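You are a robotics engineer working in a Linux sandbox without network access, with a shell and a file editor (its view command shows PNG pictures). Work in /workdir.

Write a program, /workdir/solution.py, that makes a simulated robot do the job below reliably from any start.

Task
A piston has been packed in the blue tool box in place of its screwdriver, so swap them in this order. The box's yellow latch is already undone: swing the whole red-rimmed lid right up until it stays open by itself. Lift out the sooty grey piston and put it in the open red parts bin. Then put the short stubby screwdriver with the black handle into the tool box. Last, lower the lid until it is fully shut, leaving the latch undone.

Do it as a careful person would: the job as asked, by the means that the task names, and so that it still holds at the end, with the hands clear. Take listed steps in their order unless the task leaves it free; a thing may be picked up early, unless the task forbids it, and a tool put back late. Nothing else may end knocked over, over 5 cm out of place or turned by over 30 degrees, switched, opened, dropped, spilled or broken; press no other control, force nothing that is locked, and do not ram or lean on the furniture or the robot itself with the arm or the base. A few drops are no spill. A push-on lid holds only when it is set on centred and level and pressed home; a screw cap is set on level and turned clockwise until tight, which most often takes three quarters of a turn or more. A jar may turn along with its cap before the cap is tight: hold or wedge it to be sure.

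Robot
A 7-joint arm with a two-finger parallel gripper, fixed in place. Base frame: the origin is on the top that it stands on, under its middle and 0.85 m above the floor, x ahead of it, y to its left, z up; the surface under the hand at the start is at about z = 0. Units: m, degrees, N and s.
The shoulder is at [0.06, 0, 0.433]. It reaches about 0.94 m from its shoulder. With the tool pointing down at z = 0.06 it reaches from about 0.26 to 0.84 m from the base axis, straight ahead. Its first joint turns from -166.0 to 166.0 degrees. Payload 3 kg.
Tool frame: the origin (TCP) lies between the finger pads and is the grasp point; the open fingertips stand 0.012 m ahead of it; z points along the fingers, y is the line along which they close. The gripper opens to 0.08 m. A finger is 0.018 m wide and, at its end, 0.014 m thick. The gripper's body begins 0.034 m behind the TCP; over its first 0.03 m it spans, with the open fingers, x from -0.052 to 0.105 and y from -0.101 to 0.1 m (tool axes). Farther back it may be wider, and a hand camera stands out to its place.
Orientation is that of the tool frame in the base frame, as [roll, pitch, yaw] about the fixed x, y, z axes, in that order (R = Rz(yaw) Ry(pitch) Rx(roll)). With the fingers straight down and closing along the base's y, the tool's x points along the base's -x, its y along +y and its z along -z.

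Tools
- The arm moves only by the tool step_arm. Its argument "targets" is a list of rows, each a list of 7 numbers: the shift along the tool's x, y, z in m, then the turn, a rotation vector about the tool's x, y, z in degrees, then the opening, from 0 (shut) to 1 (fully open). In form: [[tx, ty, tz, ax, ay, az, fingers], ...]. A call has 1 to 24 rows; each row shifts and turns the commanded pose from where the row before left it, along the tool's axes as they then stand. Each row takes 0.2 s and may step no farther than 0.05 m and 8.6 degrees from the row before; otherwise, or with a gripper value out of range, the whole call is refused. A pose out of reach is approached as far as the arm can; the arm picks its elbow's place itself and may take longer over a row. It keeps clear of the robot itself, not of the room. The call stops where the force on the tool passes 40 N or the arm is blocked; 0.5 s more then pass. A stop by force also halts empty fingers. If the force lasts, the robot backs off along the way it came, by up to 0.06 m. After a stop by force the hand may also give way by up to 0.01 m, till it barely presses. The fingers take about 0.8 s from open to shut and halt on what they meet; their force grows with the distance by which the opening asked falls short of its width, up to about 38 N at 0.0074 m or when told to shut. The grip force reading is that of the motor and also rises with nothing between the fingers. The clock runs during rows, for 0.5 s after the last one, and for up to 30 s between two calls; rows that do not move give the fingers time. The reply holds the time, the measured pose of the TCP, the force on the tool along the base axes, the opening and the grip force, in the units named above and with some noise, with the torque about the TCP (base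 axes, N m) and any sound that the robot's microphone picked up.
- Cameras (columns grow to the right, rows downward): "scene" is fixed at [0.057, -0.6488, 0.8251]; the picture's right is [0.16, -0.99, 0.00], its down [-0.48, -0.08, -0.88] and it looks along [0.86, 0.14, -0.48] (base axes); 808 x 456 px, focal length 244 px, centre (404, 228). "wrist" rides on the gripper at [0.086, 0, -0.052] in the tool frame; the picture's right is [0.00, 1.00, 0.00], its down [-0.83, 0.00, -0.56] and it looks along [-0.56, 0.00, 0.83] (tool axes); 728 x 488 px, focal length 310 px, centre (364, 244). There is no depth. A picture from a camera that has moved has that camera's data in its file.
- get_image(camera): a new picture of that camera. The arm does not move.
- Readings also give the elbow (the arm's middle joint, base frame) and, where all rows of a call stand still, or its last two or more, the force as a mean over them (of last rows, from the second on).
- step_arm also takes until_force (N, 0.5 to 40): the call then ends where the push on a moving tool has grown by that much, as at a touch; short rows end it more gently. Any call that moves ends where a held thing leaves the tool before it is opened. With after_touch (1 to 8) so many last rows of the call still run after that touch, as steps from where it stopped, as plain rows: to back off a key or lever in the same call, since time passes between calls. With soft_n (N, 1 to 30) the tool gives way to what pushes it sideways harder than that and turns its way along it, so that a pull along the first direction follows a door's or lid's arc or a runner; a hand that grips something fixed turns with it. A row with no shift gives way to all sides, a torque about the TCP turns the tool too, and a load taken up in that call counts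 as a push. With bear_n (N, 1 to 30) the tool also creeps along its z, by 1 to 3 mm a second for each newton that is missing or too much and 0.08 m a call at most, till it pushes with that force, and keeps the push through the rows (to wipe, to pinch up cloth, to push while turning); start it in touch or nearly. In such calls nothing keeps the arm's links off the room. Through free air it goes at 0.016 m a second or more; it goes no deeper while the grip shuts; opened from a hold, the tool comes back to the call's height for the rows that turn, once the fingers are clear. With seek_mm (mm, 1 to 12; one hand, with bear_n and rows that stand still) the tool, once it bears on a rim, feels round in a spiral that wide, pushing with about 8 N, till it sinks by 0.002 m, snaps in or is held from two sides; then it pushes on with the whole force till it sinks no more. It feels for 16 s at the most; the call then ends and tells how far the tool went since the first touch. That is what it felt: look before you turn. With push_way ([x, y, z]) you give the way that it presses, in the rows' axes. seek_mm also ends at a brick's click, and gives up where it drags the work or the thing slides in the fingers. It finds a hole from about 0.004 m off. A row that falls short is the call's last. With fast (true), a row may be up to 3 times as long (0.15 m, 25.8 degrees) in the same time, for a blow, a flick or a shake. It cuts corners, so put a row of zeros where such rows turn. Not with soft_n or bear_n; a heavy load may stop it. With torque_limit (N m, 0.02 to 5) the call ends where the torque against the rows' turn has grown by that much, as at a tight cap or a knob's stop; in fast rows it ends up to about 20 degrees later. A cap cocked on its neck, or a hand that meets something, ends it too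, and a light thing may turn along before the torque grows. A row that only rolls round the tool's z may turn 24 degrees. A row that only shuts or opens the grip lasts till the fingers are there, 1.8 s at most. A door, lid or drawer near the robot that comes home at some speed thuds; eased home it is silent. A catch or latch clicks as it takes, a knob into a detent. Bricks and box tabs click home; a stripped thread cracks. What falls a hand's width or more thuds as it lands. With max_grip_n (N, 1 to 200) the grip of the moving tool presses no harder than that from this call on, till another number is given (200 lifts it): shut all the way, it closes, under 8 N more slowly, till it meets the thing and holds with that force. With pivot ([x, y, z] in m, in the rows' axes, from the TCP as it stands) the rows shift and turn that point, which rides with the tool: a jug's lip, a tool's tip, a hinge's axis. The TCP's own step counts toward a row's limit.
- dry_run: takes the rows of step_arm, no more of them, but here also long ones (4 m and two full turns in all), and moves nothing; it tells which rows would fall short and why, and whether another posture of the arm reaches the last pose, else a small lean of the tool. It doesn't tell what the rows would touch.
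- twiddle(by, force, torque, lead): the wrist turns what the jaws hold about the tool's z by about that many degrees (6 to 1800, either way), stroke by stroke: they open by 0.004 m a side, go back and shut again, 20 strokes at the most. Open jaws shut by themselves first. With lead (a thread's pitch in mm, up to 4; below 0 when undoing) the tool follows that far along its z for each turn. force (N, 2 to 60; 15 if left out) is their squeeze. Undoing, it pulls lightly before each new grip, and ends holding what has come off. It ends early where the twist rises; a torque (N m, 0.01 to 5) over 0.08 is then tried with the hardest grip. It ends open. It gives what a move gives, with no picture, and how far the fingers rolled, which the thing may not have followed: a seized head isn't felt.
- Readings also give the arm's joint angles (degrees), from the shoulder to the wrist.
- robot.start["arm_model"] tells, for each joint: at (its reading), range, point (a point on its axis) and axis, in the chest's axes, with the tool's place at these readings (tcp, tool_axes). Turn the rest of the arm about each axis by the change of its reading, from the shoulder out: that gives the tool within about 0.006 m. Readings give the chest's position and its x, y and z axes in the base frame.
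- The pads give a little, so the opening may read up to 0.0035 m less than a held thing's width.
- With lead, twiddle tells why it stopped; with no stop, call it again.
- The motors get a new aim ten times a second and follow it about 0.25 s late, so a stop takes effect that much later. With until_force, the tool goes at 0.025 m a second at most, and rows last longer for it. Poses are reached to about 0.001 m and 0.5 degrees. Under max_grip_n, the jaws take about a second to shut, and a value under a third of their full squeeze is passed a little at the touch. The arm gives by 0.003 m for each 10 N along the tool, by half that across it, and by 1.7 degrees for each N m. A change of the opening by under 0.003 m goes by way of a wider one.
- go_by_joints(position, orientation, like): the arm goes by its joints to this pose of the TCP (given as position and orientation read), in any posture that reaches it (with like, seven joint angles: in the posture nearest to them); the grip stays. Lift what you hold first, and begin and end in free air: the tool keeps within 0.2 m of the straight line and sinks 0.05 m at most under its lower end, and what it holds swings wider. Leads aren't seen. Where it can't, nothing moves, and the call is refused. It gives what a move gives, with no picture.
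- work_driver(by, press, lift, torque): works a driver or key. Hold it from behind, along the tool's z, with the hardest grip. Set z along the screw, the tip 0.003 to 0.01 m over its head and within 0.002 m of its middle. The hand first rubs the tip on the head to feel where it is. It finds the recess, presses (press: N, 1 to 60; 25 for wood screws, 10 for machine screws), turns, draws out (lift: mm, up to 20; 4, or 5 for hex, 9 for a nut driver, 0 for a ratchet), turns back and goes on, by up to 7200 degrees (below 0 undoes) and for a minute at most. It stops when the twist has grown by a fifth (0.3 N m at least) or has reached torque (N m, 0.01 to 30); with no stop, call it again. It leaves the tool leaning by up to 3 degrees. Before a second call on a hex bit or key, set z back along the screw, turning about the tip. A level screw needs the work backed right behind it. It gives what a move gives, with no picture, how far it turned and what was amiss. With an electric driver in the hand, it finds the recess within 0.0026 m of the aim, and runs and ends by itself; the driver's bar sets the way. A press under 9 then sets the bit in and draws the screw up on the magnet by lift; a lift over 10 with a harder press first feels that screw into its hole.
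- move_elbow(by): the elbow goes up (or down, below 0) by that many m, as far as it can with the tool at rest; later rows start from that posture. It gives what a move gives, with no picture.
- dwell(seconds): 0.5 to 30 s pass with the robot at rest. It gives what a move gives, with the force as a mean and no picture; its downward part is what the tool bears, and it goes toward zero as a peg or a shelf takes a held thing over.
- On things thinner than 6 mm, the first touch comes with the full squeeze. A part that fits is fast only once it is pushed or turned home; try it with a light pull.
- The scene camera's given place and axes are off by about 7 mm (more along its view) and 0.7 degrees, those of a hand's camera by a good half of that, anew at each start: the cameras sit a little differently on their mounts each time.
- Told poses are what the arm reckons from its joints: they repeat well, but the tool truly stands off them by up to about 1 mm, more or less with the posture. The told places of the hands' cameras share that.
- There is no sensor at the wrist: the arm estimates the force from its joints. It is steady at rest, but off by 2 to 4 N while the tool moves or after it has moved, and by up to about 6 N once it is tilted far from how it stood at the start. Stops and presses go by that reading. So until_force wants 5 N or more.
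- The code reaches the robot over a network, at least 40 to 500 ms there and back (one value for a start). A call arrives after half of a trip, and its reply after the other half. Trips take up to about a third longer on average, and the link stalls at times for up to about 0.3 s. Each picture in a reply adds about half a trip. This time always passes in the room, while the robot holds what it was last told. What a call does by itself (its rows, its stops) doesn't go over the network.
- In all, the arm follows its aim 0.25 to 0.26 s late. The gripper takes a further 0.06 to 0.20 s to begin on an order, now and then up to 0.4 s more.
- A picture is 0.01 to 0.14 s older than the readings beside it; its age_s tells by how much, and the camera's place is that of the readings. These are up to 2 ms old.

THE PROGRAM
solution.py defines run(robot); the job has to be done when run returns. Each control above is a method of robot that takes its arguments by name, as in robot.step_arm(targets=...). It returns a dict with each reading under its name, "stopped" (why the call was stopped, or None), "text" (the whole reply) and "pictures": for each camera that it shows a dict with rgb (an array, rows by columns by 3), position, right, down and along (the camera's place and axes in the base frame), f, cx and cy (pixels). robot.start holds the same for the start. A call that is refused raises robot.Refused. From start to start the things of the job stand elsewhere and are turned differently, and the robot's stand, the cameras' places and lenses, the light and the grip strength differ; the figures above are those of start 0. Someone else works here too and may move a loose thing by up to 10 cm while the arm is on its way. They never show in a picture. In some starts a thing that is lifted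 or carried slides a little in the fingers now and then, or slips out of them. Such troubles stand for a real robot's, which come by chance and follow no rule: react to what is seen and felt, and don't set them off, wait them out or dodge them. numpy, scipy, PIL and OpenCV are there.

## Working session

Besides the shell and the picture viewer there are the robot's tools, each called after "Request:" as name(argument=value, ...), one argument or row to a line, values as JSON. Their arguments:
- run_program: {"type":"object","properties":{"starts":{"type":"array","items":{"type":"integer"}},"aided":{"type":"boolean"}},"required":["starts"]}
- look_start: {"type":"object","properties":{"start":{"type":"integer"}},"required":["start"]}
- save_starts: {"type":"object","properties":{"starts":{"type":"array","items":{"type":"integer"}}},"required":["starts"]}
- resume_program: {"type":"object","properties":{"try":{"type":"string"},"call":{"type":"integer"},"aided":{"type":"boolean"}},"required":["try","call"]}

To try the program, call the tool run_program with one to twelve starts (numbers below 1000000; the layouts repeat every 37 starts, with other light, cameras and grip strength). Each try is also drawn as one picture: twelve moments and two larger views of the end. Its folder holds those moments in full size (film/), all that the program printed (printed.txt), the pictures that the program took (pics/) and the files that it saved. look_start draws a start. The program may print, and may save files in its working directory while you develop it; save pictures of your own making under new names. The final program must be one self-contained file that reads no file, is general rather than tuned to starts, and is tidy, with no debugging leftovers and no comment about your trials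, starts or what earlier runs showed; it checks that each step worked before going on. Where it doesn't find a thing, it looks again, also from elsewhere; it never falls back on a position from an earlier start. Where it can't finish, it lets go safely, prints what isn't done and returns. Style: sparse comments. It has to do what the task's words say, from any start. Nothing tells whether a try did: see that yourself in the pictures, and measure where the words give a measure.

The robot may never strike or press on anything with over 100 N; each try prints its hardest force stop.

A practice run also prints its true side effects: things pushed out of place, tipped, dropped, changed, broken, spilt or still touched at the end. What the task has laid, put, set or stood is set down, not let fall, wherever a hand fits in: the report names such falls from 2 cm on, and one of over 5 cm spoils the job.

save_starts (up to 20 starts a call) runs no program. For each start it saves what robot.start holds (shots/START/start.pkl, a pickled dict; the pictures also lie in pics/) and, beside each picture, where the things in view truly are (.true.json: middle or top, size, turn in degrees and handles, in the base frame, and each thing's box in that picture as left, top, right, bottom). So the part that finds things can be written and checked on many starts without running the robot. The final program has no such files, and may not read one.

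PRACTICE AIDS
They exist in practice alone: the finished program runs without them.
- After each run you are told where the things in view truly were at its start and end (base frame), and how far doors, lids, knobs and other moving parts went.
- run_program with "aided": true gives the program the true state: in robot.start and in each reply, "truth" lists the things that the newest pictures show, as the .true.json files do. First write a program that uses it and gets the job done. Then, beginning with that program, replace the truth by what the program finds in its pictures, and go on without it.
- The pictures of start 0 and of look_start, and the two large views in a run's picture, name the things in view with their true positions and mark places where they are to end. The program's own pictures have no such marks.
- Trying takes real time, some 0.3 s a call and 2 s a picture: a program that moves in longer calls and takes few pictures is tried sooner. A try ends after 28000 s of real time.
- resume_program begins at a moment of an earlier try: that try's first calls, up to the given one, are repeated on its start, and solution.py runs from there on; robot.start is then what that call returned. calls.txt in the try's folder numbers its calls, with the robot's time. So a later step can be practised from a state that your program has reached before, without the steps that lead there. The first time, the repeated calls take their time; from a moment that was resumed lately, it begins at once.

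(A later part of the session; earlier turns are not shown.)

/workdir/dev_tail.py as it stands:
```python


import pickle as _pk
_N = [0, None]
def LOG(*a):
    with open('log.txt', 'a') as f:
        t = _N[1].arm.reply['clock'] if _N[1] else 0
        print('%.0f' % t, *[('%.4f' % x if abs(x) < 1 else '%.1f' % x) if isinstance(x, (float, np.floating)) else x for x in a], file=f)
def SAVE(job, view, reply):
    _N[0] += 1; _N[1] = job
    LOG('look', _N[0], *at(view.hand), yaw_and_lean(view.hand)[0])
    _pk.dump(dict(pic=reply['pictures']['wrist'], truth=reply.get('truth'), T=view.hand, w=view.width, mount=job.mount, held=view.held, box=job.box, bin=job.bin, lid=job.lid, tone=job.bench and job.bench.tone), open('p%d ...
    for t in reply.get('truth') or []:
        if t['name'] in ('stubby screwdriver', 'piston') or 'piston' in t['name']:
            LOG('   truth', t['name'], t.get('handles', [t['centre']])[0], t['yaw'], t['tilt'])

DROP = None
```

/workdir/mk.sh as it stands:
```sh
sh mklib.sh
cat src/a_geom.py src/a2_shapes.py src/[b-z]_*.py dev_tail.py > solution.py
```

View /workdir/v/m1.png

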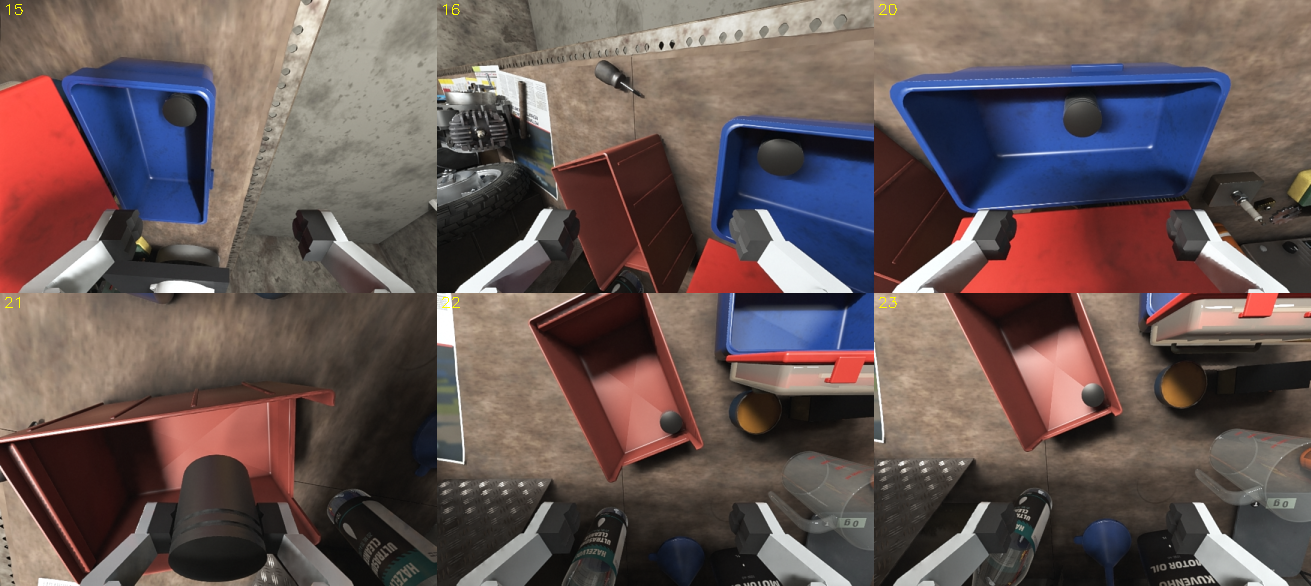

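```bash
cd /workdir && sed -n 78,93p runs/026_start115/calls.txt; ls runs/026_start115 runs/026_start115/film | grep -v pkl; cat > solution.py <<'EOF'
def show(r):
    print(r['clock'],r['position'],r['orientation'],r['grip_width'],r['grip_force'],r['wrist_force'],[(t['centre'],t['tilt']) for t in r.get('truth') or [] if 'piston' in t['name']])
def run(robot):
    show(robot.start); print(robot.start['text'][-300:])
    show(robot.get_image(camera='wrist')|{k:robot.start[k] for k in('clock','position','orientation','grip_width','grip_force','wrist_force')})
EOF
```

```text
78 272.4 s step_arm
79 273.7 s go_by_joints
80 274.9 s go_by_joints
81 276.1 s step_arm
82 279.2 s step_arm
83 280.5 s step_arm
84 281.6 s go_by_joints
85 281.7 s get_image
86 287.4 s step_arm
87 289.8 s step_arm
88 291.1 s step_arm
89 293.1 s step_arm
90 295.2 s step_arm
91 296.3 s step_arm
92 299.6 s step_arm
93 299.9 s get_image
runs/026_start115:
calls.txt
film
film.png
log.txt
pics
printed.txt
solution.py

runs/026_start115/film:
00_0s.png
01_19s.png
02_66s.png
03_98s.png
04_117s.png
05_170s.png
06_245s.png
07_287s.png
08_339s.png
09_415s.png
10_518s.png
11_586s.png
```

Request:
resume_program(
  try="026_start115",
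  call=89,
  aided=true,
)

```text
start 115: the program ran to its end; ended at 293 s after 1 calls; force stops 0; side effects: piston is still touched; picture: runs/027_start115/film.png
truly, at the start (base frame, m): tool box lid middle [0.55, 0.004, 0.096], turned to -0.0 degrees (shut 0.0, open 100.0); stubby screwdriver middle [0.869, -0.099, 0.017], turned 150.0 degrees; degreaser bottle trigger middle [0.241, 0.29, 0.18], turned to -0.0 degrees (shut 0.0, open 20.0); lid middle [0.59, 0.51, 0.216], turned 10.0 degrees; measuring jug middle [0.47, 0.3, 0.073], turned 20.0 degrees; degreaser bottle middle [0.27, 0.3, 0.112], turned 20.0 degrees; bottom right small-parts cabinet drawer middle [0.196, 0.545, 0.449], slid to 0.0 (shut 0.0, open 0.125); third right small-parts cabinet drawer middle [0.196, 0.545, 0.522], slid to 0.0 (shut 0.0, open 0.125); motor oil bottle middle [0.59, 0.51, 0.112], turned 10.0 degrees; kitchen scale tare button middle [0.405, 0.404, 0.019], slid to -0.0 (shut 0.0, open 0.002); new air filter middle [0.45, 0.15, 0.027], turned 4.0 degrees; clear organiser cover middle [0.551, 0.004, 0.118], turned to -0.0 degrees (shut 0.0, open 85.0); second right small-parts cabinet drawer middle [0.196, 0.545, 0.595], slid to 0.0 (shut 0.0, open 0.125); new spark plug middle [0.28, 0.16, 0.044], turned 0.0 degrees; open grease tin middle [0.59, 0.16, 0.018], turned 0.0 degrees; kitchen scale middle [0.35, 0.49, 0.009], turned 0.0 degrees
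truly, at the end (base frame, m): tool box lid middle [0.551, 0.093, 0.156], turned to 100.0 degrees (shut 0.0, open 100.0); sooty piston middle [0.78, 0.137, 0.081], turned -76.0 degrees; stubby screwdriver middle [0.869, -0.099, 0.017], turned 150.0 degrees; parts bin middle [0.82, 0.119, 0.063], turned -158.0 degrees; open grease tin middle [0.59, 0.16, 0.018], turned 0.0 degrees; right red clip middle [0.625, 0.113, 0.222], turned to -0.0 degrees (shut 0.0, open 80.0); clear organiser cover middle [0.552, 0.115, 0.152], turned to 0.4 degrees (shut 0.0, open 85.0); left red clip middle [0.575, 0.113, 0.222], turned to -0.0 degrees (shut 0.0, open 80.0); blue tool box middle [0.55, 0.002, 0.044], turned 0.0 degrees; cleaner bottle middle [0.88, 0.41, 0.122], turned 10.0 degrees; yellow latch middle [0.53, 0.116, 0.25], turned to 80.0 degrees (shut 0.0, open 80.0); new air filter middle [0.45, 0.15, 0.027], turned 4.0 degrees; measuring jug middle [0.47, 0.3, 0.073], turned 20.0 degrees; funnel middle [0.73, 0.51, 0.063], turned 0.0 degrees; tread plate middle [1.125, 0.356, 0.117], turned 0.0 degrees; motor oil bottle middle [0.59, 0.51, 0.112], turned 10.0 degrees
truly, parts that move: tool box lid turns from 0 (shut) to 100 (open) degrees: -0 at the start, -0 to 100 on the way, 100 at the end; degreaser bottle trigger turns from 0 (shut) to 20 (open) degrees: -0 at the start, -0 to -0 on the way, -0 at the end; bottom right small-parts cabinet drawer slides from 0 (shut) to 125 (open) mm: 0 at the start, 0 to 0 on the way, 0 at the end; third right small-parts cabinet drawer slides from 0 (shut) to 125 (open) mm: 0 at the start, 0 to 0 on the way, 0 at the end; kitchen scale tare button slides from 0 (shut) to 2 (open) mm: -0 at the start, -0 to -0 on the way, -0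 at the end; clear organiser cover turns from 0 (shut) to 85 (open) degrees: -0 at the start, -0 to 0.4 on the way, 0.4 at the end; second right small-parts cabinet drawer slides from 0 (shut) to 125 (open) mm: 0 at the start, 0 to 0 on the way, 0 at the end; left red clip turns from 0 (shut) to 80 (open) degrees: -0 at the start, -0 to -0 on the way, -0 at the end
293.1 [0.7837, 0.1302, 0.0871] [174.6, -12.6, -164.8] 0.0554 0.0 [0.4, 0.6, -1.4] []
.0, 0.14, 0.06]
grip_width: 0.0554
grip_force: 0.0
joint angles: [9.5, 74.0, -0.7, 47.9, 5.0, 71.3, -7.5]
elbow: [0.382, 0.0531, 0.441]
joints allow a turn about the tool's z of: [130.0, -210.0]
chest position: [0.0001, -0.0001, 0.4329]
chest axes: [[1.0, 0.0, 0.0], [0.0, 1.0, 0.0], [0.0, 0.0, 1.0]]
293.1 [0.7837, 0.1302, 0.0871] [174.6, -12.6, -164.8] 0.0554 0.0 [0.4, 0.6, -1.4] [([0.78, 0.137, 0.081], 13)]
```

```bash
cd /workdir && sh mk.sh; ls runs/027_start115/pics | tail -3; cp $(ls runs/027_start115/pics/*wrist.png | tail -1) v/m1.png
```

```text
114_wrist.json
114_wrist.png
```

View /workdir/v/m1.png

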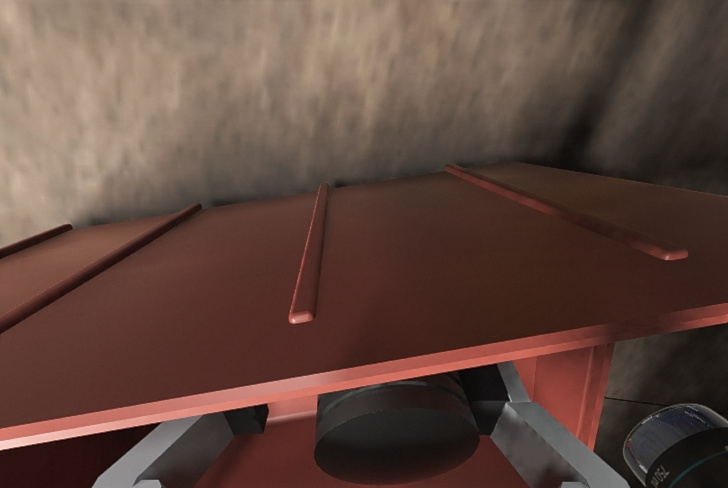

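```bash
cd /workdir && cat > probe.py <<'EOF'
def run(robot):
    def do(name,rows,**k):
        r=robot.step_arm(targets=rows,**k);p=robot.get_image(camera='wrist')
        print(name,r['clock'],r['position'],r['grip_width'],r['grip_force'],r['wrist_force'],r['stopped'],[(t['centre'],t['tilt'],t['yaw']) for t in p.get('truth') or [] if 'piston' in t['name']])
    o=.0554/.08
    print(robot.start['position'],robot.start['grip_width'],robot.start['grip_force'])
    #X
EOF
sed 's/#X/do("open",[[0]*6+[o]]*2);do("wait",[[0]*6+[o]]*24);do("up",[[0,0,-.007,0,0,0,o]]*6);do("wait",[[0]*6+[o]]*24);do("wait",[[0]*6+[o]]*24);do("wide",[[0]*6+[1]]*4)/' probe.py > solution.py
```

```text
(no output)
```

Request:
resume_program(
  try="026_start115",
  call=87,
  aided=true,
)

```text
start 115: the program ran to its end; ended at 313 s after 12 calls; force stops 0; side effects: piston was dropped, not set down; sooty piston was let fall 5 cm into its place; picture: runs/028_start115/film.png
truly, at the start (base frame, m): tool box lid middle [0.55, 0.004, 0.096], turned to -0.0 degrees (shut 0.0, open 100.0); stubby screwdriver middle [0.869, -0.099, 0.017], turned 150.0 degrees; degreaser bottle trigger middle [0.241, 0.29, 0.18], turned to -0.0 degrees (shut 0.0, open 20.0); lid middle [0.59, 0.51, 0.216], turned 10.0 degrees; measuring jug middle [0.47, 0.3, 0.073], turned 20.0 degrees; degreaser bottle middle [0.27, 0.3, 0.112], turned 20.0 degrees; bottom right small-parts cabinet drawer middle [0.196, 0.545, 0.449], slid to 0.0 (shut 0.0, open 0.125); third right small-parts cabinet drawer middle [0.196, 0.545, 0.522], slid to 0.0 (shut 0.0, open 0.125); motor oil bottle middle [0.59, 0.51, 0.112], turned 10.0 degrees; kitchen scale tare button middle [0.405, 0.404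, 0.019], slid to -0.0 (shut 0.0, open 0.002); new air filter middle [0.45, 0.15, 0.027], turned 4.0 degrees; clear organiser cover middle [0.551, 0.004, 0.118], turned to -0.0 degrees (shut 0.0, open 85.0); second right small-parts cabinet drawer middle [0.196, 0.545, 0.595], slid to 0.0 (shut 0.0, open 0.125); new spark plug middle [0.28, 0.16, 0.044], turned 0.0 degrees; open grease tin middle [0.59, 0.16, 0.018], turned 0.0 degrees; kitchen scale middle [0.35, 0.49, 0.009], turned 0.0 degrees
truly, at the end (base frame, m): tool box lid middle [0.551, 0.093, 0.156], turned to 100.0 degrees (shut 0.0, open 100.0); stubby screwdriver middle [0.869, -0.099, 0.017], turned 150.0 degrees; parts bin middle [0.82, 0.119, 0.063], turned -158.0 degrees; open grease tin middle [0.59, 0.16, 0.018], turned 0.0 degrees; right red clip middle [0.625, 0.113, 0.222], turned to -0.0 degrees (shut 0.0, open 80.0); clear organiser cover middle [0.552, 0.115, 0.152], turned to 0.4 degrees (shut 0.0, open 85.0); left red clip middle [0.575, 0.113, 0.222], turned to -0.0 degrees (shut 0.0, open 80.0); blue tool box middle [0.55, 0.002, 0.044], turned 0.0 degrees; cleaner bottle middle [0.88, 0.41, 0.122], turned 10.0 degrees; yellow latch middle [0.53, 0.116, 0.25], turned to 80.0 degrees (shut 0.0, open 80.0); new air filter middle [0.45, 0.15, 0.027], turned 4.0 degrees; measuring jug middle [0.47, 0.3, 0.073], turned 20.0 degrees; funnel middle [0.73, 0.51, 0.063], turned 0.0 degrees; tread plate middle [1.125, 0.356, 0.117], turned 0.0 degrees; motor oil bottle middle [0.59, 0.51, 0.112], turned 10.0 degrees
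truly, parts that move: tool box lid turns from 0 (shut) to 100 (open) degrees: -0 at the start, -0 to 100 on the way, 100 at the end; degreaser bottle trigger turns from 0 (shut) to 20 (open) degrees: -0 at the start, -0 to -0 on the way, -0 at the end; bottom right small-parts cabinet drawer slides from 0 (shut) to 125 (open) mm: 0 at the start, 0 to 0 on the way, 0 at the end; third right small-parts cabinet drawer slides from 0 (shut) to 125 (open) mm: 0 at the start, 0 to 0 on the way, 0 at the end; kitchen scale tare button slides from 0 (shut) to 2 (open) mm: -0 at the start, -0 to -0 on the way, -0 at the end; clear organiser cover turns from 0 (shut) to 85 (open) degrees: -0 at the start, -0 to 0.4 on the way, 0.4 at the end; second right small-parts cabinet drawer slides from 0 (shut) to 125 (open) mm: 0 at the start, 0 to 0 on the way, 0 at the end; left red clip turns from 0 (shut) to 80 (open) degrees: -0 at the start, -0 to -0 on the way, -0 at the end
[0.78, 0.1305, 0.0448] 0.0396 44.0
open 291.1 [0.78, 0.1307, 0.044] 0.0554 0.0 [0.2, 1.4, 1.6] None []
wait 296.8 [0.78, 0.1307, 0.0441] 0.0554 0.0 [-0.1, 1.0, 0.8] None []
up 298.9 [0.7893, 0.1293, 0.0848] 0.0554 0.0 [0.0, 2.2, -0.6] None [([0.786, 0.137, 0.079], 13, -76.0)]
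wait 304.7 [0.7897, 0.1298, 0.0854] 0.0554 0.0 [0.0, 2.0, -0.4] None [([0.786, 0.137, 0.079], 13, -76.0)]
wait 310.4 [0.7897, 0.1298, 0.0854] 0.0554 0.1 [0.1, 2.1, -0.6] None [([0.786, 0.137, 0.079], 13, -76.0)]
wide 312.5 [0.7897, 0.1298, 0.0854] 0.0794 0.0 [0.2, 1.9, 0.3] None []
```

```bash
cd /workdir && sh mk.sh; cat runs/028_start115/printed.txt
```

```text
[0.78, 0.1305, 0.0448] 0.0396 44.0
open 291.1 [0.78, 0.1307, 0.044] 0.0554 0.0 [0.2, 1.4, 1.6] None []
wait 296.8 [0.78, 0.1307, 0.0441] 0.0554 0.0 [-0.1, 1.0, 0.8] None []
up 298.9 [0.7893, 0.1293, 0.0848] 0.0554 0.0 [0.0, 2.2, -0.6] None [([0.786, 0.137, 0.079], 13, -76.0)]
wait 304.7 [0.7897, 0.1298, 0.0854] 0.0554 0.0 [0.0, 2.0, -0.4] None [([0.786, 0.137, 0.079], 13, -76.0)]
wait 310.4 [0.7897, 0.1298, 0.0854] 0.0554 0.1 [0.1, 2.1, -0.6] None [([0.786, 0.137, 0.079], 13, -76.0)]
wide 312.5 [0.7897, 0.1298, 0.0854] 0.0794 0.0 [0.2, 1.9, 0.3] None []
```

```bash
cd /workdir && wc -l src/*.py && cat src/f_job.py
```

```text
   62 src/a2_shapes.py
  145 src/a_geom.py
   83 src/b_arm.py
  118 src/c_view.py
  296 src/d_find.py
  366 src/e_plan.py
  499 src/f_job.py
 1569 total
# ---------------------------------------------------------------- the job

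LATCH_GRIP = pose((-0.021, -0.1, 0.101), hand_axes(90, 48 * X))
BOX_LOOKOUT = pose((0, -0.02, 0.3), hand_axes(90, -16 * X))
TOUR = [(0.32, 0, 0), (0.28, 0.2, 0), (0.1, 0.22, 0), (-0.12, 0.18, 0), (-0.18, -0.05, 0), (0.1, -0.1, 0)]
TOUCH = 8
PISTON_GRIP = 0.009


class Job:
    def __init__(self, robot):
        self.robot, self.arm = robot, Arm(robot)
        self.mount = np.eye(4)
        self.box = self.bin = self.bench = self.clutter = None
        self.lid = 0.0
        self.places, self.last_seen, self.missing = {}, {}, None
        self.held = self.hold = self.held_width = None

    # -- what is known

    def room(self, lid=None):
        parts_bin = pose(9 * X) if self.bin is None else self.bin
        return Room(self.box, self.lid if lid is None else lid, parts_bin, self.clutter, self.places)

    def load(self):
        return apply(self.hold, self.held.points) if self.held else None

    def lid_hull(self):
        return apply(lid_frame(self.box, self.lid), corners(*LID_SLAB))

    def home(self, thing):
        return (self.bin, BIN_HOLLOW) if thing is PISTON else (self.box, BOX_HOLLOW)

    def is_home(self, thing, T):
        return inset(*self.home(thing), apply(T, thing.middle)) > 0.005

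    # -- moving

    def go(self, poses, **options):
        """Follows the poses and checks the hold; False if the arm stopped early."""
        done = self.arm.follow(poses, **options)
        if self.held and not done:
            self.arm.read(self.robot.dwell(seconds=1.0))
        if self.held and self.arm.width < 0.5 * self.held_width:
            self.last_seen[self.held], self.held = at(self.arm.pose) * [1, 1, 0], None
            raise Setback("a thing slipped out of the fingers")
        return done

    def must_go(self, poses, **options):
        if not self.go(poses, **options):
            raise Setback("the arm was stopped")

    def retrace(self, poses):
        """Goes back through the poses that were passed before a stop."""
        passed = np.argmin([norm(at(miss)) + 0.002 * norm(rotvec(miss[:3, :3])) for miss in inv(self.arm.aim) @ poses])
        self.go(poses[:passed][::-1], step=0.02)

    def needs_swivel(self, T):
        return self.clutter and self.room().cost(T[None], 0, self.arm.width)[1, 0] > 0

    def travel(self, goal, swivel=0.0):
        way = self.arm.sweep(goal)
        if self.clutter:
            way = plan_way(self.room(), way, (self.arm.swivel(), swivel), self.arm.width, self.load())
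        # The elbow is swung low down, because rising or sinking past the shoulder's height may reverse it.
        for stop in (shifted(way[0], min(0, max(0.18, self.arm.aim[2, 3]) - way[0, 2, 3]) * Z), way[0]):
            if norm(at(stop) - at(self.arm.aim)) > 0.001:
                self.must_go([stop], step=0.02)
            if len(way) > 3 and not self.needs_swivel(stop):
                self.arm.set_elbow(0.0)
        if not self.go(way[1:]):
            self.retrace(way)
            raise Setback("the arm was stopped")
        if self.needs_swivel(goal):
            self.arm.set_elbow(swivel)
        if norm(at(way[-1]) - at(goal)) > 0.001:
            self.must_go([goal], step=0.02)
        self.arm.set_elbow(swivel)

    def lower(self, goal):
        """Goes down to the goal by feel; returns by how much it stopped short."""
        if self.go([hover(goal, 0)], step=0.01, until_force=TOUCH):
            self.go([goal], step=0.002, until_force=TOUCH)
        LOG('lowered', *(at(self.arm.pose) - at(goal)), *self.arm.force)
        return norm(at(self.arm.pose) - at(goal))

    def come_away(self, rise=0.025):
        self.must_go([hover(self.arm.aim, 0), hover(self.arm.aim, rise)], step=0.007)

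    # -- looking

    def look(self):
        reply = self.robot.get_image(camera="wrist")
        view = View(reply["pictures"]["wrist"], self.arm.pose, self.arm.width, self.mount, self.load())
        SAVE(self, view, reply)
        if self.clutter:
            self.clutter.carve(view, self.bench.bare(view))
        return view

    def look_from(self, T):
        if not self.held:
            self.arm.fingers = 1.0
        self.travel(T)
        return self.look()

    def look_at(self, point):
        return self.look_from(plan_lookout(self.room(), self.arm.aim, point))

    def box_guesses(self):
        yield spot_shut_box(View(self.robot.start["pictures"]["scene"]))
        for bearing in (0, -45, 45):
            yield spot_shut_box(self.look_from(flat(0, 0, bearing) @ pose((0.42, 0, 0.36), hand_axes(0, 5 * Y))))

    def survey(self):
        for guess, match in self.box_guesses():
            LOG('guess', *at(guess), match)
            if match < 0.3 or not 0.3 < norm(at(guess)) < 0.7:
                continue
            ahead = flat(0, 0, heading(at(guess)))
            views = [self.look_from(ahead @ pose((norm(at(guess)), 0, 0.32), hand_axes(0, 22 * Y)))]
            box = find_shut_box(views)
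            if box is None:
                continue
            views += [self.look_from(T) for T in (ahead @ pose((0.68, 0.08, LOOKOUT_HEIGHT), hand_axes(0, 12 * Y)),
                                                  ahead @ pose((0.75, -0.02, LOOKOUT_HEIGHT), hand_axes(90, -12 * X)),
                                                  box @ BOX_LOOKOUT)]
            self.mount = find_mount(views, at(box))
            for view in views:
                view.remount(self.mount)
            self.box = find_shut_box(views[-1:])
            if self.box is not None:
                break
        else:
            raise Failed("the tool box was not found")
        blockers = [self.lid_hull(), apply(self.box, BOX_HULL)]
        self.bench, self.clutter = Bench(views, self.box, blockers), Clutter(at(self.box))
        for view in views:
            self.clutter.carve(view, self.bench.bare(view))
        guess = find_bin(views, at(self.box), blockers)
        self.see_bin(apply(self.box, TOUR[1]) if guess is None else at(guess))
        hints = self.sightings(DRIVER, views, at(self.box), 0.58)
        self.last_seen = {PISTON: at(self.box), DRIVER: at(hints[0][0]) if hints else apply(self.box, TOUR[0])}

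    def see_bin(self, near):
        blockers = [self.lid_hull(), apply(self.box, BOX_HULL)]
        for point in [near, *apply(self.box, TOUR)]:
            views = [self.look_at(point)]
            guess = find_bin(views, point, blockers, self.bin)
            if guess is not None:
                aside = at(guess) + 0.1 * unit(at(self.box) - at(guess)) * (norm(at(guess) - point) < 0.06)
                found = find_bin(views + [self.look_at(aside)], point, blockers, guess)
                if found is not None:
                    self.bin = found
                    return
        raise Failed("the parts bin was not found")

    def see_box(self):
        """Finds the box afresh, and whether its lid is open or shut."""
        for aside in ((0, 0, 0), (0, 0, 0), (0.08, -0.03, 0), (-0.08, -0.03, 0), (0, -0.08, 0), (0, 0, 0)):
            views = [self.look_from(self.box @ shifted(BOX_LOOKOUT, aside))]
            shut = find_shut_box(views)
            found = find_open_box(views, at(self.box)) if shut is None else shut
            if found is not None:
                moved = norm(at(found) - at(self.box))
                self.box, self.lid = found, LID_OPEN * (shut is None)
                LOG('box', *at(found), heading(found[:3, 0]), self.lid)
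                if moved < 0.02:
                    return
        raise Failed("the tool box was not seen with its lid right open or shut")

    def sightings(self, thing, views, near, half):
        """Where these views may show the thing, with scores, the best first."""
        room, other = self.room(), DRIVER if thing is PISTON else PISTON
        greys = [greyness_in_bin(view, self.bin, self.bench.greyness(view)) for view in views]

        def allowed(points):
            free = (norm(points - SHOULDER) < 1.05) & (apply(inv(self.box), points)[..., 1] < 0.38)
            return free & (other not in self.places or norm(points - at(self.places[other])) > 0.03)

        def find(what, middle, reach):
            return find_grey(what, views, greys, middle, reach, room.floor, [self.lid_hull()], allowed)

        def is_other(T, score):
            was = self.places.get(other)
            if was is None or norm(at(T) - at(was)) > 0.25 or room.wall_between(at(T), at(was)):
                return False
            outdone = other.sure_score + max(0, score - thing.sure_score + 0.03)
            return any(norm(at(T) - at(R)) < 0.03 and match > outdone for R, match in find(other, at(T), 0.1))

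        found = [(T, score + self.odds(thing, T)) for T, score in find(thing, near, half)
                 if score > 0.55 and not is_other(T, score)]
        return sorted(found, key=lambda sighting: -sighting[1])

    def odds(self, thing, T):
        """What the place adds to a score: a poorer match will do where nothing else that is grey can lie."""
        was_empty = self.room().inset(at(T)) > 0 or self.clutter.height(at(T)) == 0
        if (thing is self.missing and was_empty) or (thing is PISTON and self.is_home(thing, T)):
            return 0.2
        return -0.12 if thing is PISTON and not was_empty else 0.0

    def note(self, thing, T):
        self.places[thing], self.last_seen[thing] = T, at(T)

    def locate(self, thing):
        for aside in ((0, 0, 0), (0.04, -0.04, 0)):
            ruled_out = []
            for point in [self.last_seen[thing], at(self.box), at(self.bin), *apply(self.box, TOUR)]:
                for T, score in self.sightings(thing, [self.look_at(point + aside)], point, 0.3)[:3]:
                    if score < thing.sure_score or norm((at(T) - point)[:2]) > 0.05:
                        if any(norm(at(T) - place) < 0.03 for place in ruled_out):
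                            continue
                        ruled_out.append(at(T))
                        T, score = (self.sightings(thing, [self.look_at(at(T) + aside)], at(T), 0.1) + [(T, 0)])[0]
                    if score >= thing.sure_score:
                        return self.note(thing, T)
            self.missing = thing
        raise Failed(f"the {thing.name} was not found")

    # -- the lid

    def set_lid(self, angle):
        for _ in range(5):
            try:
                self.see_box()
                if self.lid == angle:
                    return
                self.swing_lid()
            except Setback:
                self.back_off()
        raise Failed("the lid would not stay where it was put")

    def swing_lid(self):
        angles = np.linspace(LID_OPEN, 0.5, 48) if self.lid else np.linspace(0, LID_OPEN - 2, 25)
        arc = [lid_frame(self.box, angle) @ LATCH_GRIP for angle in angles]
        self.travel(arc[0] @ pose(-0.05 * Z))
        if self.go(arc[:1], step=0.01, until_force=TOUCH):
            self.arm.grip(0, max_grip_n=12)
            if self.has_latch() and not self.go(arc[1:]) and self.has_latch():
                self.retrace(arc)
            self.arm.grip(FULL_OPENING)
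        self.must_go([self.arm.aim @ pose(-0.05 * Z)], step=0.015)

    def has_latch(self):
        return abs(self.arm.width - LATCH_WIDTH) < 0.006

    # -- picking up and setting down

    def choose_grip(self, thing, lid=None, high=False):
        place, room = self.places[thing], self.room(lid)
        if thing is DRIVER:
            handle, shaft = (-0.01, 0, 0.02), (0.041, 0.046, 0.066)
            ways = [(handle, 0.06, 0), (handle, FULL_OPENING, 3), (shaft, 0.024, 4)]
        else:
            span = (0, 0.028 if high else PISTON_GRIP, 0.028) if stands(place) else (-0.012, 0, 0.012)
            ways = [(span, 0.064, 0), (span, FULL_OPENING, 1)]
        best = None
        for span, opening, extra in ways:
            if best is None or best.price > extra + 1:
                plan = plan_grip(room, thing, place, span, opening)
                if plan and (best is None or plan.price + extra < best.price):
                    best = plan._replace(price=plan.price + extra)
        return best

    def approach(self, thing, plan, leeway=1.0):
        """Brings the open fingers to the thing, unless a last look shows that it lies otherwise than planned."""
        self.arm.fingers = 1.0
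        self.travel(hover(plan.pose), plan.swivel)
        planned = self.places.pop(thing)
        place, score = (self.sightings(thing, [self.look()], at(planned), 0.1) + [(planned, 0)])[0]
        if score < thing.sure_score - 0.11 or norm(at(place) - at(planned)) > 0.015:
            return False
        self.note(thing, place)
        spot = at(inv(planned) @ plan.pose) * X * (thing is DRIVER)
        shift, turned = apply(place, spot) - apply(planned, spot), np.degrees(norm(place[:3, 0] - planned[:3, 0]))
        LOG('pick', thing.name, *shift, turned, *at(place), heading(place[:3, 0]))
        if norm(shift) > 0.004 * leeway or stands(place) != stands(planned) or (thing is DRIVER and turned > 9 * leeway):
            return False
        self.arm.grip(plan.opening, max_grip_n=200)
        if self.lower(shifted(plan.pose, shift)) > 0.005 * leeway:
            raise Setback("the hand met something on its way down")
        return True

    def pick(self, thing, plan):
        if not self.approach(thing, plan):
            return
        place = self.places[thing]
        self.arm.grip(0)
        del self.places[thing]
        hold = settled(inv(self.arm.pose) @ place, thing)
        LOG('gripped', self.arm.width, *at(hold), *hold[:3, 0], *self.arm.force)
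        if self.arm.width < (0.001 if on_shaft(norm(at(hold))) else 0.02):
            raise Setback("the fingers closed on nothing")
        self.held, self.hold, self.held_width = thing, hold, self.arm.width
        self.clutter.heights[norm(self.clutter.grid - apply(place, thing.middle)) < 0.05] = 0
        self.come_away()

    def set_down(self, plan):
        """Lowers the held thing and lets go, provided that it would not fall far."""
        floor = self.room().floor(at(plan.pose))
        # A thing that has slid in the fingers touches down early, so a stop alone is no reason to go back.
        if self.lower(plan.pose) > 0.003 and fall(self.held, self.arm.pose @ self.hold, floor) > 0.036:
            raise Setback("the hand met something on its way down")
        gap = apply(self.arm.pose, self.load())[:, 2].min() - floor
        if gap > 0.005 and not self.arm.reply["stopped"]:
            self.go([shifted(self.arm.aim, -min(gap, 0.009) * Z)], step=0.001, until_force=TOUCH)
            LOG('FEEL', gap, self.arm.pose[2, 3] - plan.pose[2, 3])
        thing, self.held = self.held, None
        self.last_seen[thing] = at(self.arm.pose @ self.hold)
        self.arm.grip(plan.opening)
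        self.come_away()

    def plan_home(self, thing, hold, width):
        T, hollow = self.home(thing)
        yaw, room = heading(T[:3, 0]), self.room(LID_OPEN if thing is DRIVER else None)
        if thing is PISTON:
            inside = apply(T, [(x, y, 0.05) for x in (-0.035, 0, 0.035) for y in (-0.06, -0.035, -0.01)])
            over = apply(T, [(0, y, 0.095) for y in (-0.07, 0.07)])
            ways = [seeds(room, inside, [yaw]), seeds(room, inside, [yaw + 180]), seeds(room, over, yaw + np.arange(0, 360, 30))]
        else:
            ways = [seeds(room, apply(T, [(0, y, 0.025) for y in (-0.022, -0.01, 0.01)]), [yaw + 85, yaw + 95])]

        def wish(places):
            room_left = inset(T, hollow, apply(places, thing.points[::3])).min(1)
            return ramp(room_left, 0.015, 0) ** 2, excess(room_left, 0.004, 1) / 0.004

        return cheapest((plan_release(room, thing, hold, width + 0.016, starts, wish) for starts in ways), 1.0)

    def put_home(self, plan):
        """Puts the held thing into the bin or box, unless a last look shows that this has moved."""
        self.travel(hover(plan.pose), plan.swivel)
        view, into_bin, (planned, _) = self.look(), self.held is PISTON, self.home(self.held)
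        mask = unblocked(view, [self.lid_hull()] * into_bin)
        found, score = fit_edges([view], [mask], bin_edges if into_bin else open_box_edges, planned, 0.004, 2)
        LOG('put', score, *at(inv(planned) @ found), heading((inv(planned) @ found)[:3, 0]))
        if score < 0.42:
            return self.see_bin(at(self.bin)) if into_bin else self.see_box()
        self.set_down(plan._replace(pose=found @ inv(planned) @ plan.pose))

    def put_aside(self):
        """Lays the screwdriver on bare bench, where it can be gripped as the box needs it."""
        room, lid_open = self.room(), self.room(LID_OPEN)
        bare = self.clutter.depth(self.clutter.heights == 0)
        here = at(self.arm.pose) * [1, 1, 0]

        def wish(places):
            free = lookup(bare, self.clutter.pixels(apply(places, [-0.01 * X, 0.05 * X]))).min(1)
            grips = pose(at(places) * [1, 1, 0] + 0.018 * Z, hand_axes(heading(places[:, :3, 0])))
            price, fault = lid_open.cost(shifted(grips, 0.006 * Z), 0, FULL_OPENING, margin=0.02)
            price += norm(at(places) - here) / 0.1 + 3 * ramp(free, 0.08, 0.03) ** 2
            price += 3 * ramp(Posture(grips).ease, 3, 0)
            return price, fault + excess(free, 0.03, 1) / 0.01

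        spots = self.clutter.grid[::3, ::3][bare[::3, ::3] > 0.03]
        spots = spots[np.argsort(norm(spots - here) + 3 * excess(norm(spots - SHOULDER), 0, 0.85))[:24]]
        starts = [flat(x, y, yaw, 0.017) @ inv(self.hold) for x, y, _ in spots for yaw in range(0, 360, 20)]
        plan = starts and plan_release(room, DRIVER, self.hold, self.arm.width + 0.016, np.array(starts), wish)
        if not plan:
            raise Failed("there is no room to lay the screwdriver down")
        LOG("ASIDE")
        self.travel(hover(plan.pose, 0.025), plan.swivel)
        self.set_down(plan)

    def deliver(self, regrip):
        thing = self.held
        plan = self.plan_home(thing, self.hold, self.arm.width)
        fits = self.lid and plan and plan.price < 2 and norm(at(self.hold)) < 0.008
        if thing is DRIVER and (regrip or not fits):
            self.put_aside()
        elif plan:
            self.put_home(plan)
        else:
            raise Failed("the parts bin is out of reach")

    def feel_along(self, shift, step, force):
        """Moves the empty hand by the shift until it meets something, and no farther than there is room."""
        way = shifted(self.arm.aim, np.outer(np.linspace(0, 1, 24), shift))
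        fault = self.room().cost(way, self.arm.swivel(), FULL_OPENING)[1]
        self.go(way[np.maximum.accumulate(fault) < fault[0] + 0.7][-1:], step=step, until_force=force)

    def rake(self, thing, limit):
        """Draws an ill-placed thing along with a fingertip; False if that has too high a price."""
        place, room = self.places[thing], self.room()
        for shift in easier_shifts(room.without_things(), thing, place):
            plan = plan_rake(room, thing, place, shift)
            if plan and plan.price < limit:
                break
        else:
            return False
        if self.approach(thing, plan, leeway=2.5):
            LOG('RAKE', plan.price, *shift[:2])
            del self.places[thing]
            self.feel_along(-0.02 * Z, 0.002, TOUCH)
            self.feel_along(-0.001 * Z, 0.001, TOUCH)
            self.feel_along(shift + 0.012 * unit(shift), 0.004, 2 * TOUCH)
            self.must_go([shifted(self.arm.aim, 0.04 * Z - 0.003 * unit(shift))], step=0.005)
        return True

    def fetch(self, thing):
        high = False
        if thing is PISTON:
            plan = self.plan_home(thing, pose(PISTON_GRIP * Z, turn(90 * Y)), thing.width)
            high = plan is None or plan.price > 3
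        plan = self.choose_grip(thing, LID_OPEN, high)
        if (plan is None or plan.price > 10) and self.rake(thing, 2 * (plan.price - 8) if plan else np.inf):
            return
        if plan and thing is DRIVER and not self.lid:
            return self.set_lid(LID_OPEN)
        if not plan and inset(self.box, BOX_HOLLOW, at(self.places[thing])) < 0:
            plan = self.choose_grip(thing, 0, high)
            if plan and self.lid:
                self.set_lid(0)
        if not plan:
            raise Failed(f"the {thing.name} cannot be gripped where it lies")
        self.pick(thing, plan)

    def persist(self, thing, step):
        """Repeats the step, which returns True once nothing is left to do, through slips and stops."""
        upset = False
        for _ in range(40):
            try:
                if upset:
                    self.take_stock()
                if self.held:
                    self.deliver(regrip=upset)
                elif thing not in self.places:
                    self.locate(thing)
                elif step():
                    return
                upset = False
            except Setback as setback:
                LOG('SETBACK', str(setback))
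                upset = True
                self.places.pop(thing, None)
                self.back_off()
        raise Failed(f"the {thing.name} could not be brought to its place")

    def back_off(self):
        if not self.held:
            self.arm.grip(self.arm.width + 0.004)
        if self.arm.aim[2, 3] < LOOKOUT_HEIGHT - 0.02:
            self.arm.follow([hover(self.arm.aim, rise) for rise in (0, max(0, 0.15 - self.arm.aim[2, 3]))], step=0.01)

    def take_stock(self):
        """Finds the box and the bin again after the arm may have pushed them."""
        if inset(self.bin, BIN_HOLLOW, at(self.arm.pose)) > -0.12:
            self.see_bin(at(self.bin))
        if self.held:
            self.see_box()
        else:
            self.set_lid(self.lid)

    # -- the steps

    def make_room(self):
        """Moves the screwdriver first if the open lid would keep the hand from it."""
        def step():
            plan = self.choose_grip(DRIVER, LID_OPEN)
            if plan and plan.price < 4:
                return True
            now = self.choose_grip(DRIVER)
            if not now or (plan and plan.price < now.price + 3):
                return True
            self.pick(DRIVER, now)

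        self.persist(DRIVER, step)

    def open_box(self):
        self.survey()
        self.make_room()
        self.set_lid(LID_OPEN)

    def bring(self, thing):
        def step():
            if self.is_home(thing, self.places[thing]):
                return True
            self.fetch(thing)

        self.persist(thing, step)

    def let_go(self):
        if self.held:
            self.arm.move(shifted(self.arm.aim, -self.arm.aim[2, 3] * Z), step=0.005, until_force=TOUCH)
        self.arm.grip(self.arm.width + 0.016)
        self.arm.move(shifted(self.arm.aim, max(0, LOOKOUT_HEIGHT - self.arm.aim[2, 3]) * Z), step=0.015)


def run(robot):
    job = Job(robot)
    steps = [("open the lid", job.open_box),
             ("put the piston into the parts bin", lambda: job.bring(PISTON)),
             ("put the screwdriver into the tool box", lambda: job.bring(DRIVER)),
             ("shut the lid", lambda: job.set_lid(0))]
    for number, (_, step) in enumerate(steps):
        try:
            step()
        except (Failed, Setback, robot.Refused) as trouble:
            job.let_go()
            print(f"Stopped because {trouble}. Not done: " + "; ".join(name for name, _ in steps[number:]) + ".")
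            return
```

```bash
cd /workdir && cat src/b_arm.py && cat probe.py && cat mk.sh dev_tail.py mkfinal.py ed.py
```

```text
class Arm:
    """Turns absolute tool poses into the robot's relative rows."""

    def __init__(self, robot):
        self.robot = robot
        self.read(robot.start)
        self.aim = self.pose
        self.fingers = 0.0 if robot.start["grip_force"] > 3 else min(1.0, self.width / FULL_OPENING)

    def read(self, reply):
        self.reply = reply
        self.pose = pose(reply["position"], Rotation.from_euler("xyz", reply["orientation"], degrees=True).as_matrix())
        self.width = reply["grip_width"]
        self.force = np.array(reply["wrist_force"])
        self.joints = np.array(reply["joint angles"])

    def follow(self, poses, step=0.04, spin=8.0, **options):
        """Go through the poses; False if the arm stopped or fell short."""
        rows, ends, last = [], [], self.aim
        for goal in poses:
            shift, twist = at(goal) - at(last), rotvec(last[:3, :3].T @ goal[:3, :3])
            count = int(max(1, np.ceil(norm(shift) / step), np.ceil(norm(twist) / spin)))
            for _ in range(count):
                rows.append([*(shift / count @ last[:3, :3]).tolist(), *(twist / count).tolist(), float(self.fingers)])
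                last = pose(at(last) + shift / count, last[:3, :3] @ turn(twist / count))
                ends.append(last)
        for first in range(0, len(rows), 24):
            self.read(self.robot.step_arm(targets=rows[first:first + 24], **options))
            self.aim = ends[first:first + 24][-1]
            miss = inv(self.aim) @ self.pose
            if (self.reply["stopped"] or "out of reach" in self.reply["text"]
                    or norm(at(miss)) > 0.012 or norm(rotvec(miss[:3, :3])) > 5):
                LOG('STOP', self.reply["text"], *at(miss))
                self.aim = self.pose
                return False
        return True

    def move(self, goal, **options):
        return self.follow([goal], **options)

    def grip(self, opening, **options):
        self.fingers = float(np.clip(opening / FULL_OPENING, 0, 1))
        self.follow([self.aim, self.aim], **options)

    def sweep(self, goal):
        """Poses on a straight way to the goal, spinning the way that the last joint allows."""
        (yaw0, lean0), (yaw1, lean1) = yaw_and_lean(self.aim), yaw_and_lean(goal)
        bearing0, bearing1 = heading(at(self.aim) - SHOULDER), heading(at(goal) - SHOULDER)
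        near0, near1 = bearing0 - self.joints[6], bearing1 - Posture(goal).joints[0, 6]
        yaw0, yaw1 = near0 + wrap(yaw0 - near0), near1 + wrap(yaw1 - near1)
        shift = at(goal) - at(self.aim)
        t = np.linspace(0, 1, int(max(norm(shift) / 0.025, (abs(yaw1 - yaw0) + norm(lean1 - lean0)) / 7.9)) + 2)
        return pose(at(self.aim) + np.outer(t, shift),
                    hand_axes(yaw0 + t * (yaw1 - yaw0), lean0 + np.outer(t, lean1 - lean0)))

    def swivel(self):
        """How far the elbow is swung about the line from the shoulder to the wrist."""
        wrist = apply(self.pose, WRIST_OFFSET * turn(-self.joints[6] * Z) @ X - HAND_LENGTH * Z)
        line = unit(wrist - SHOULDER)
        return angle_about(line, np.cross(Z, line), np.cross(self.reply["elbow"] - SHOULDER, line))

    def set_elbow(self, swivel=0.0):
        """Swings the elbow in short steps, so that the tool stays where it is."""
        if abs(swivel - self.swivel()) < 4:
            return
        path = Posture(np.repeat([self.aim], 200, 0), np.linspace(self.swivel(), swivel, 200)).joints
        run = np.cumsum(np.abs(np.diff(path, axis=0, prepend=[self.joints])).max(1))
        angles = Rotation.from_matrix(self.aim[:3, :3]).as_euler("xyz", degrees=True).tolist()
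        for joints in path[np.searchsorted(run, np.linspace(0, run[-1], int(run[-1] / 28) + 2)[1:])]:
            if np.abs(joints - self.joints).max() > 100:
                LOG('ELBOWFLIP')
                return
            try:
                self.read(self.robot.go_by_joints(position=at(self.aim).tolist(), orientation=angles, like=joints.tolist()))
            except self.robot.Refused:
                LOG('elbow refused')
                return
            LOG('elbow', swivel, self.swivel())
            if self.reply["stopped"]:
                self.aim = self.pose
                raise Setback("the arm was stopped")


def run(robot):
    def do(name,rows,**k):
        r=robot.step_arm(targets=rows,**k);p=robot.get_image(camera='wrist')
        print(name,r['clock'],r['position'],r['grip_width'],r['grip_force'],r['wrist_force'],r['stopped'],[(t['centre'],t['tilt'],t['yaw']) for t in p.get('truth') or [] if 'piston' in t['name']])
    o=.0554/.08
    print(robot.start['position'],robot.start['grip_width'],robot.start['grip_force'])
    #X
sh mklib.sh
cat src/a_geom.py src/a2_shapes.py src/[b-z]_*.py dev_tail.py > solution.py


import pickle as _pk
_N = [0, None]
def LOG(*a):
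    with open('log.txt', 'a') as f:
        t = _N[1].arm.reply['clock'] if _N[1] else 0
        print('%.0f' % t, *[('%.4f' % x if abs(x) < 1 else '%.1f' % x) if isinstance(x, (float, np.floating)) else x for x in a], file=f)
def SAVE(job, view, reply):
    _N[0] += 1; _N[1] = job
    LOG('look', _N[0], *at(view.hand), yaw_and_lean(view.hand)[0])
    _pk.dump(dict(pic=reply['pictures']['wrist'], truth=reply.get('truth'), T=view.hand, w=view.width, mount=job.mount, held=view.held, box=job.box, bin=job.bin, lid=job.lid, tone=job.bench and job.bench.tone), open('p%d.pkl' % _N[0], 'wb'))
    for t in reply.get('truth') or []:
        if t['name'] in ('stubby screwdriver', 'piston') or 'piston' in t['name']:
            LOG('   truth', t['name'], t.get('handles', [t['centre']])[0], t['yaw'], t['tilt'])

DROP = None
import glob,re,ast,sys
parts=['src/a_geom.py','src/a2_shapes.py']+sorted(glob.glob('src/[b-z]_*.py'))
s=''.join(open(p).read() for p in parts)
s=re.sub(r'^ *(LOG|SAVE)\(.*\n','',s,flags=re.M).rstrip()+'\n'
s=re.sub(r'\n{4,}','\n\n\n',s)
t=ast.parse(s)
for f in ast.walk(t):
    if isinstance(f,ast.FunctionDef):
        st={n.id for n in ast.walk(f) if isinstance(n,ast.Name) and isinstance(n.ctx,ast.Store)}|{a.arg for a in f.args.args}
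        ld={n.id for n in ast.walk(f) if isinstance(n,ast.Name) and isinstance(n.ctx,ast.Load)}
        if st-ld-{'_','self'}: print('unused in',f.name,st-ld-{'_','self'})
for name in set(re.findall(r'^ *(?:def|class) (\w+)',s,flags=re.M))|set(re.findall(r'\b[A-Z][A-Z_]+\b',s))|set(re.findall(r'self\.(\w+)',s)):
    if len(re.findall(r'\b'+name+r'\b',s))<2: print('once:',name)
print('lines',s.count('\n'),'longest',max(map(len,s.split('\n'))))
open(sys.argv[1] if sys.argv[1:] else 'solution.py','w').write(s)
def ed(f,*pairs):
    p='/workdir/src/'+f;s=open(p).read()
    for a,b in zip(pairs[::2],pairs[1::2]):
        if isinstance(a,tuple):
            i=s.index(a[0]);j=s.index(a[1],i+1) if a[1] else len(s);s=s[:i]+b+s[j:]
        else:
            assert a in s,a
            s=s.replace(a,b)
    open(p,'w').write(s)
```

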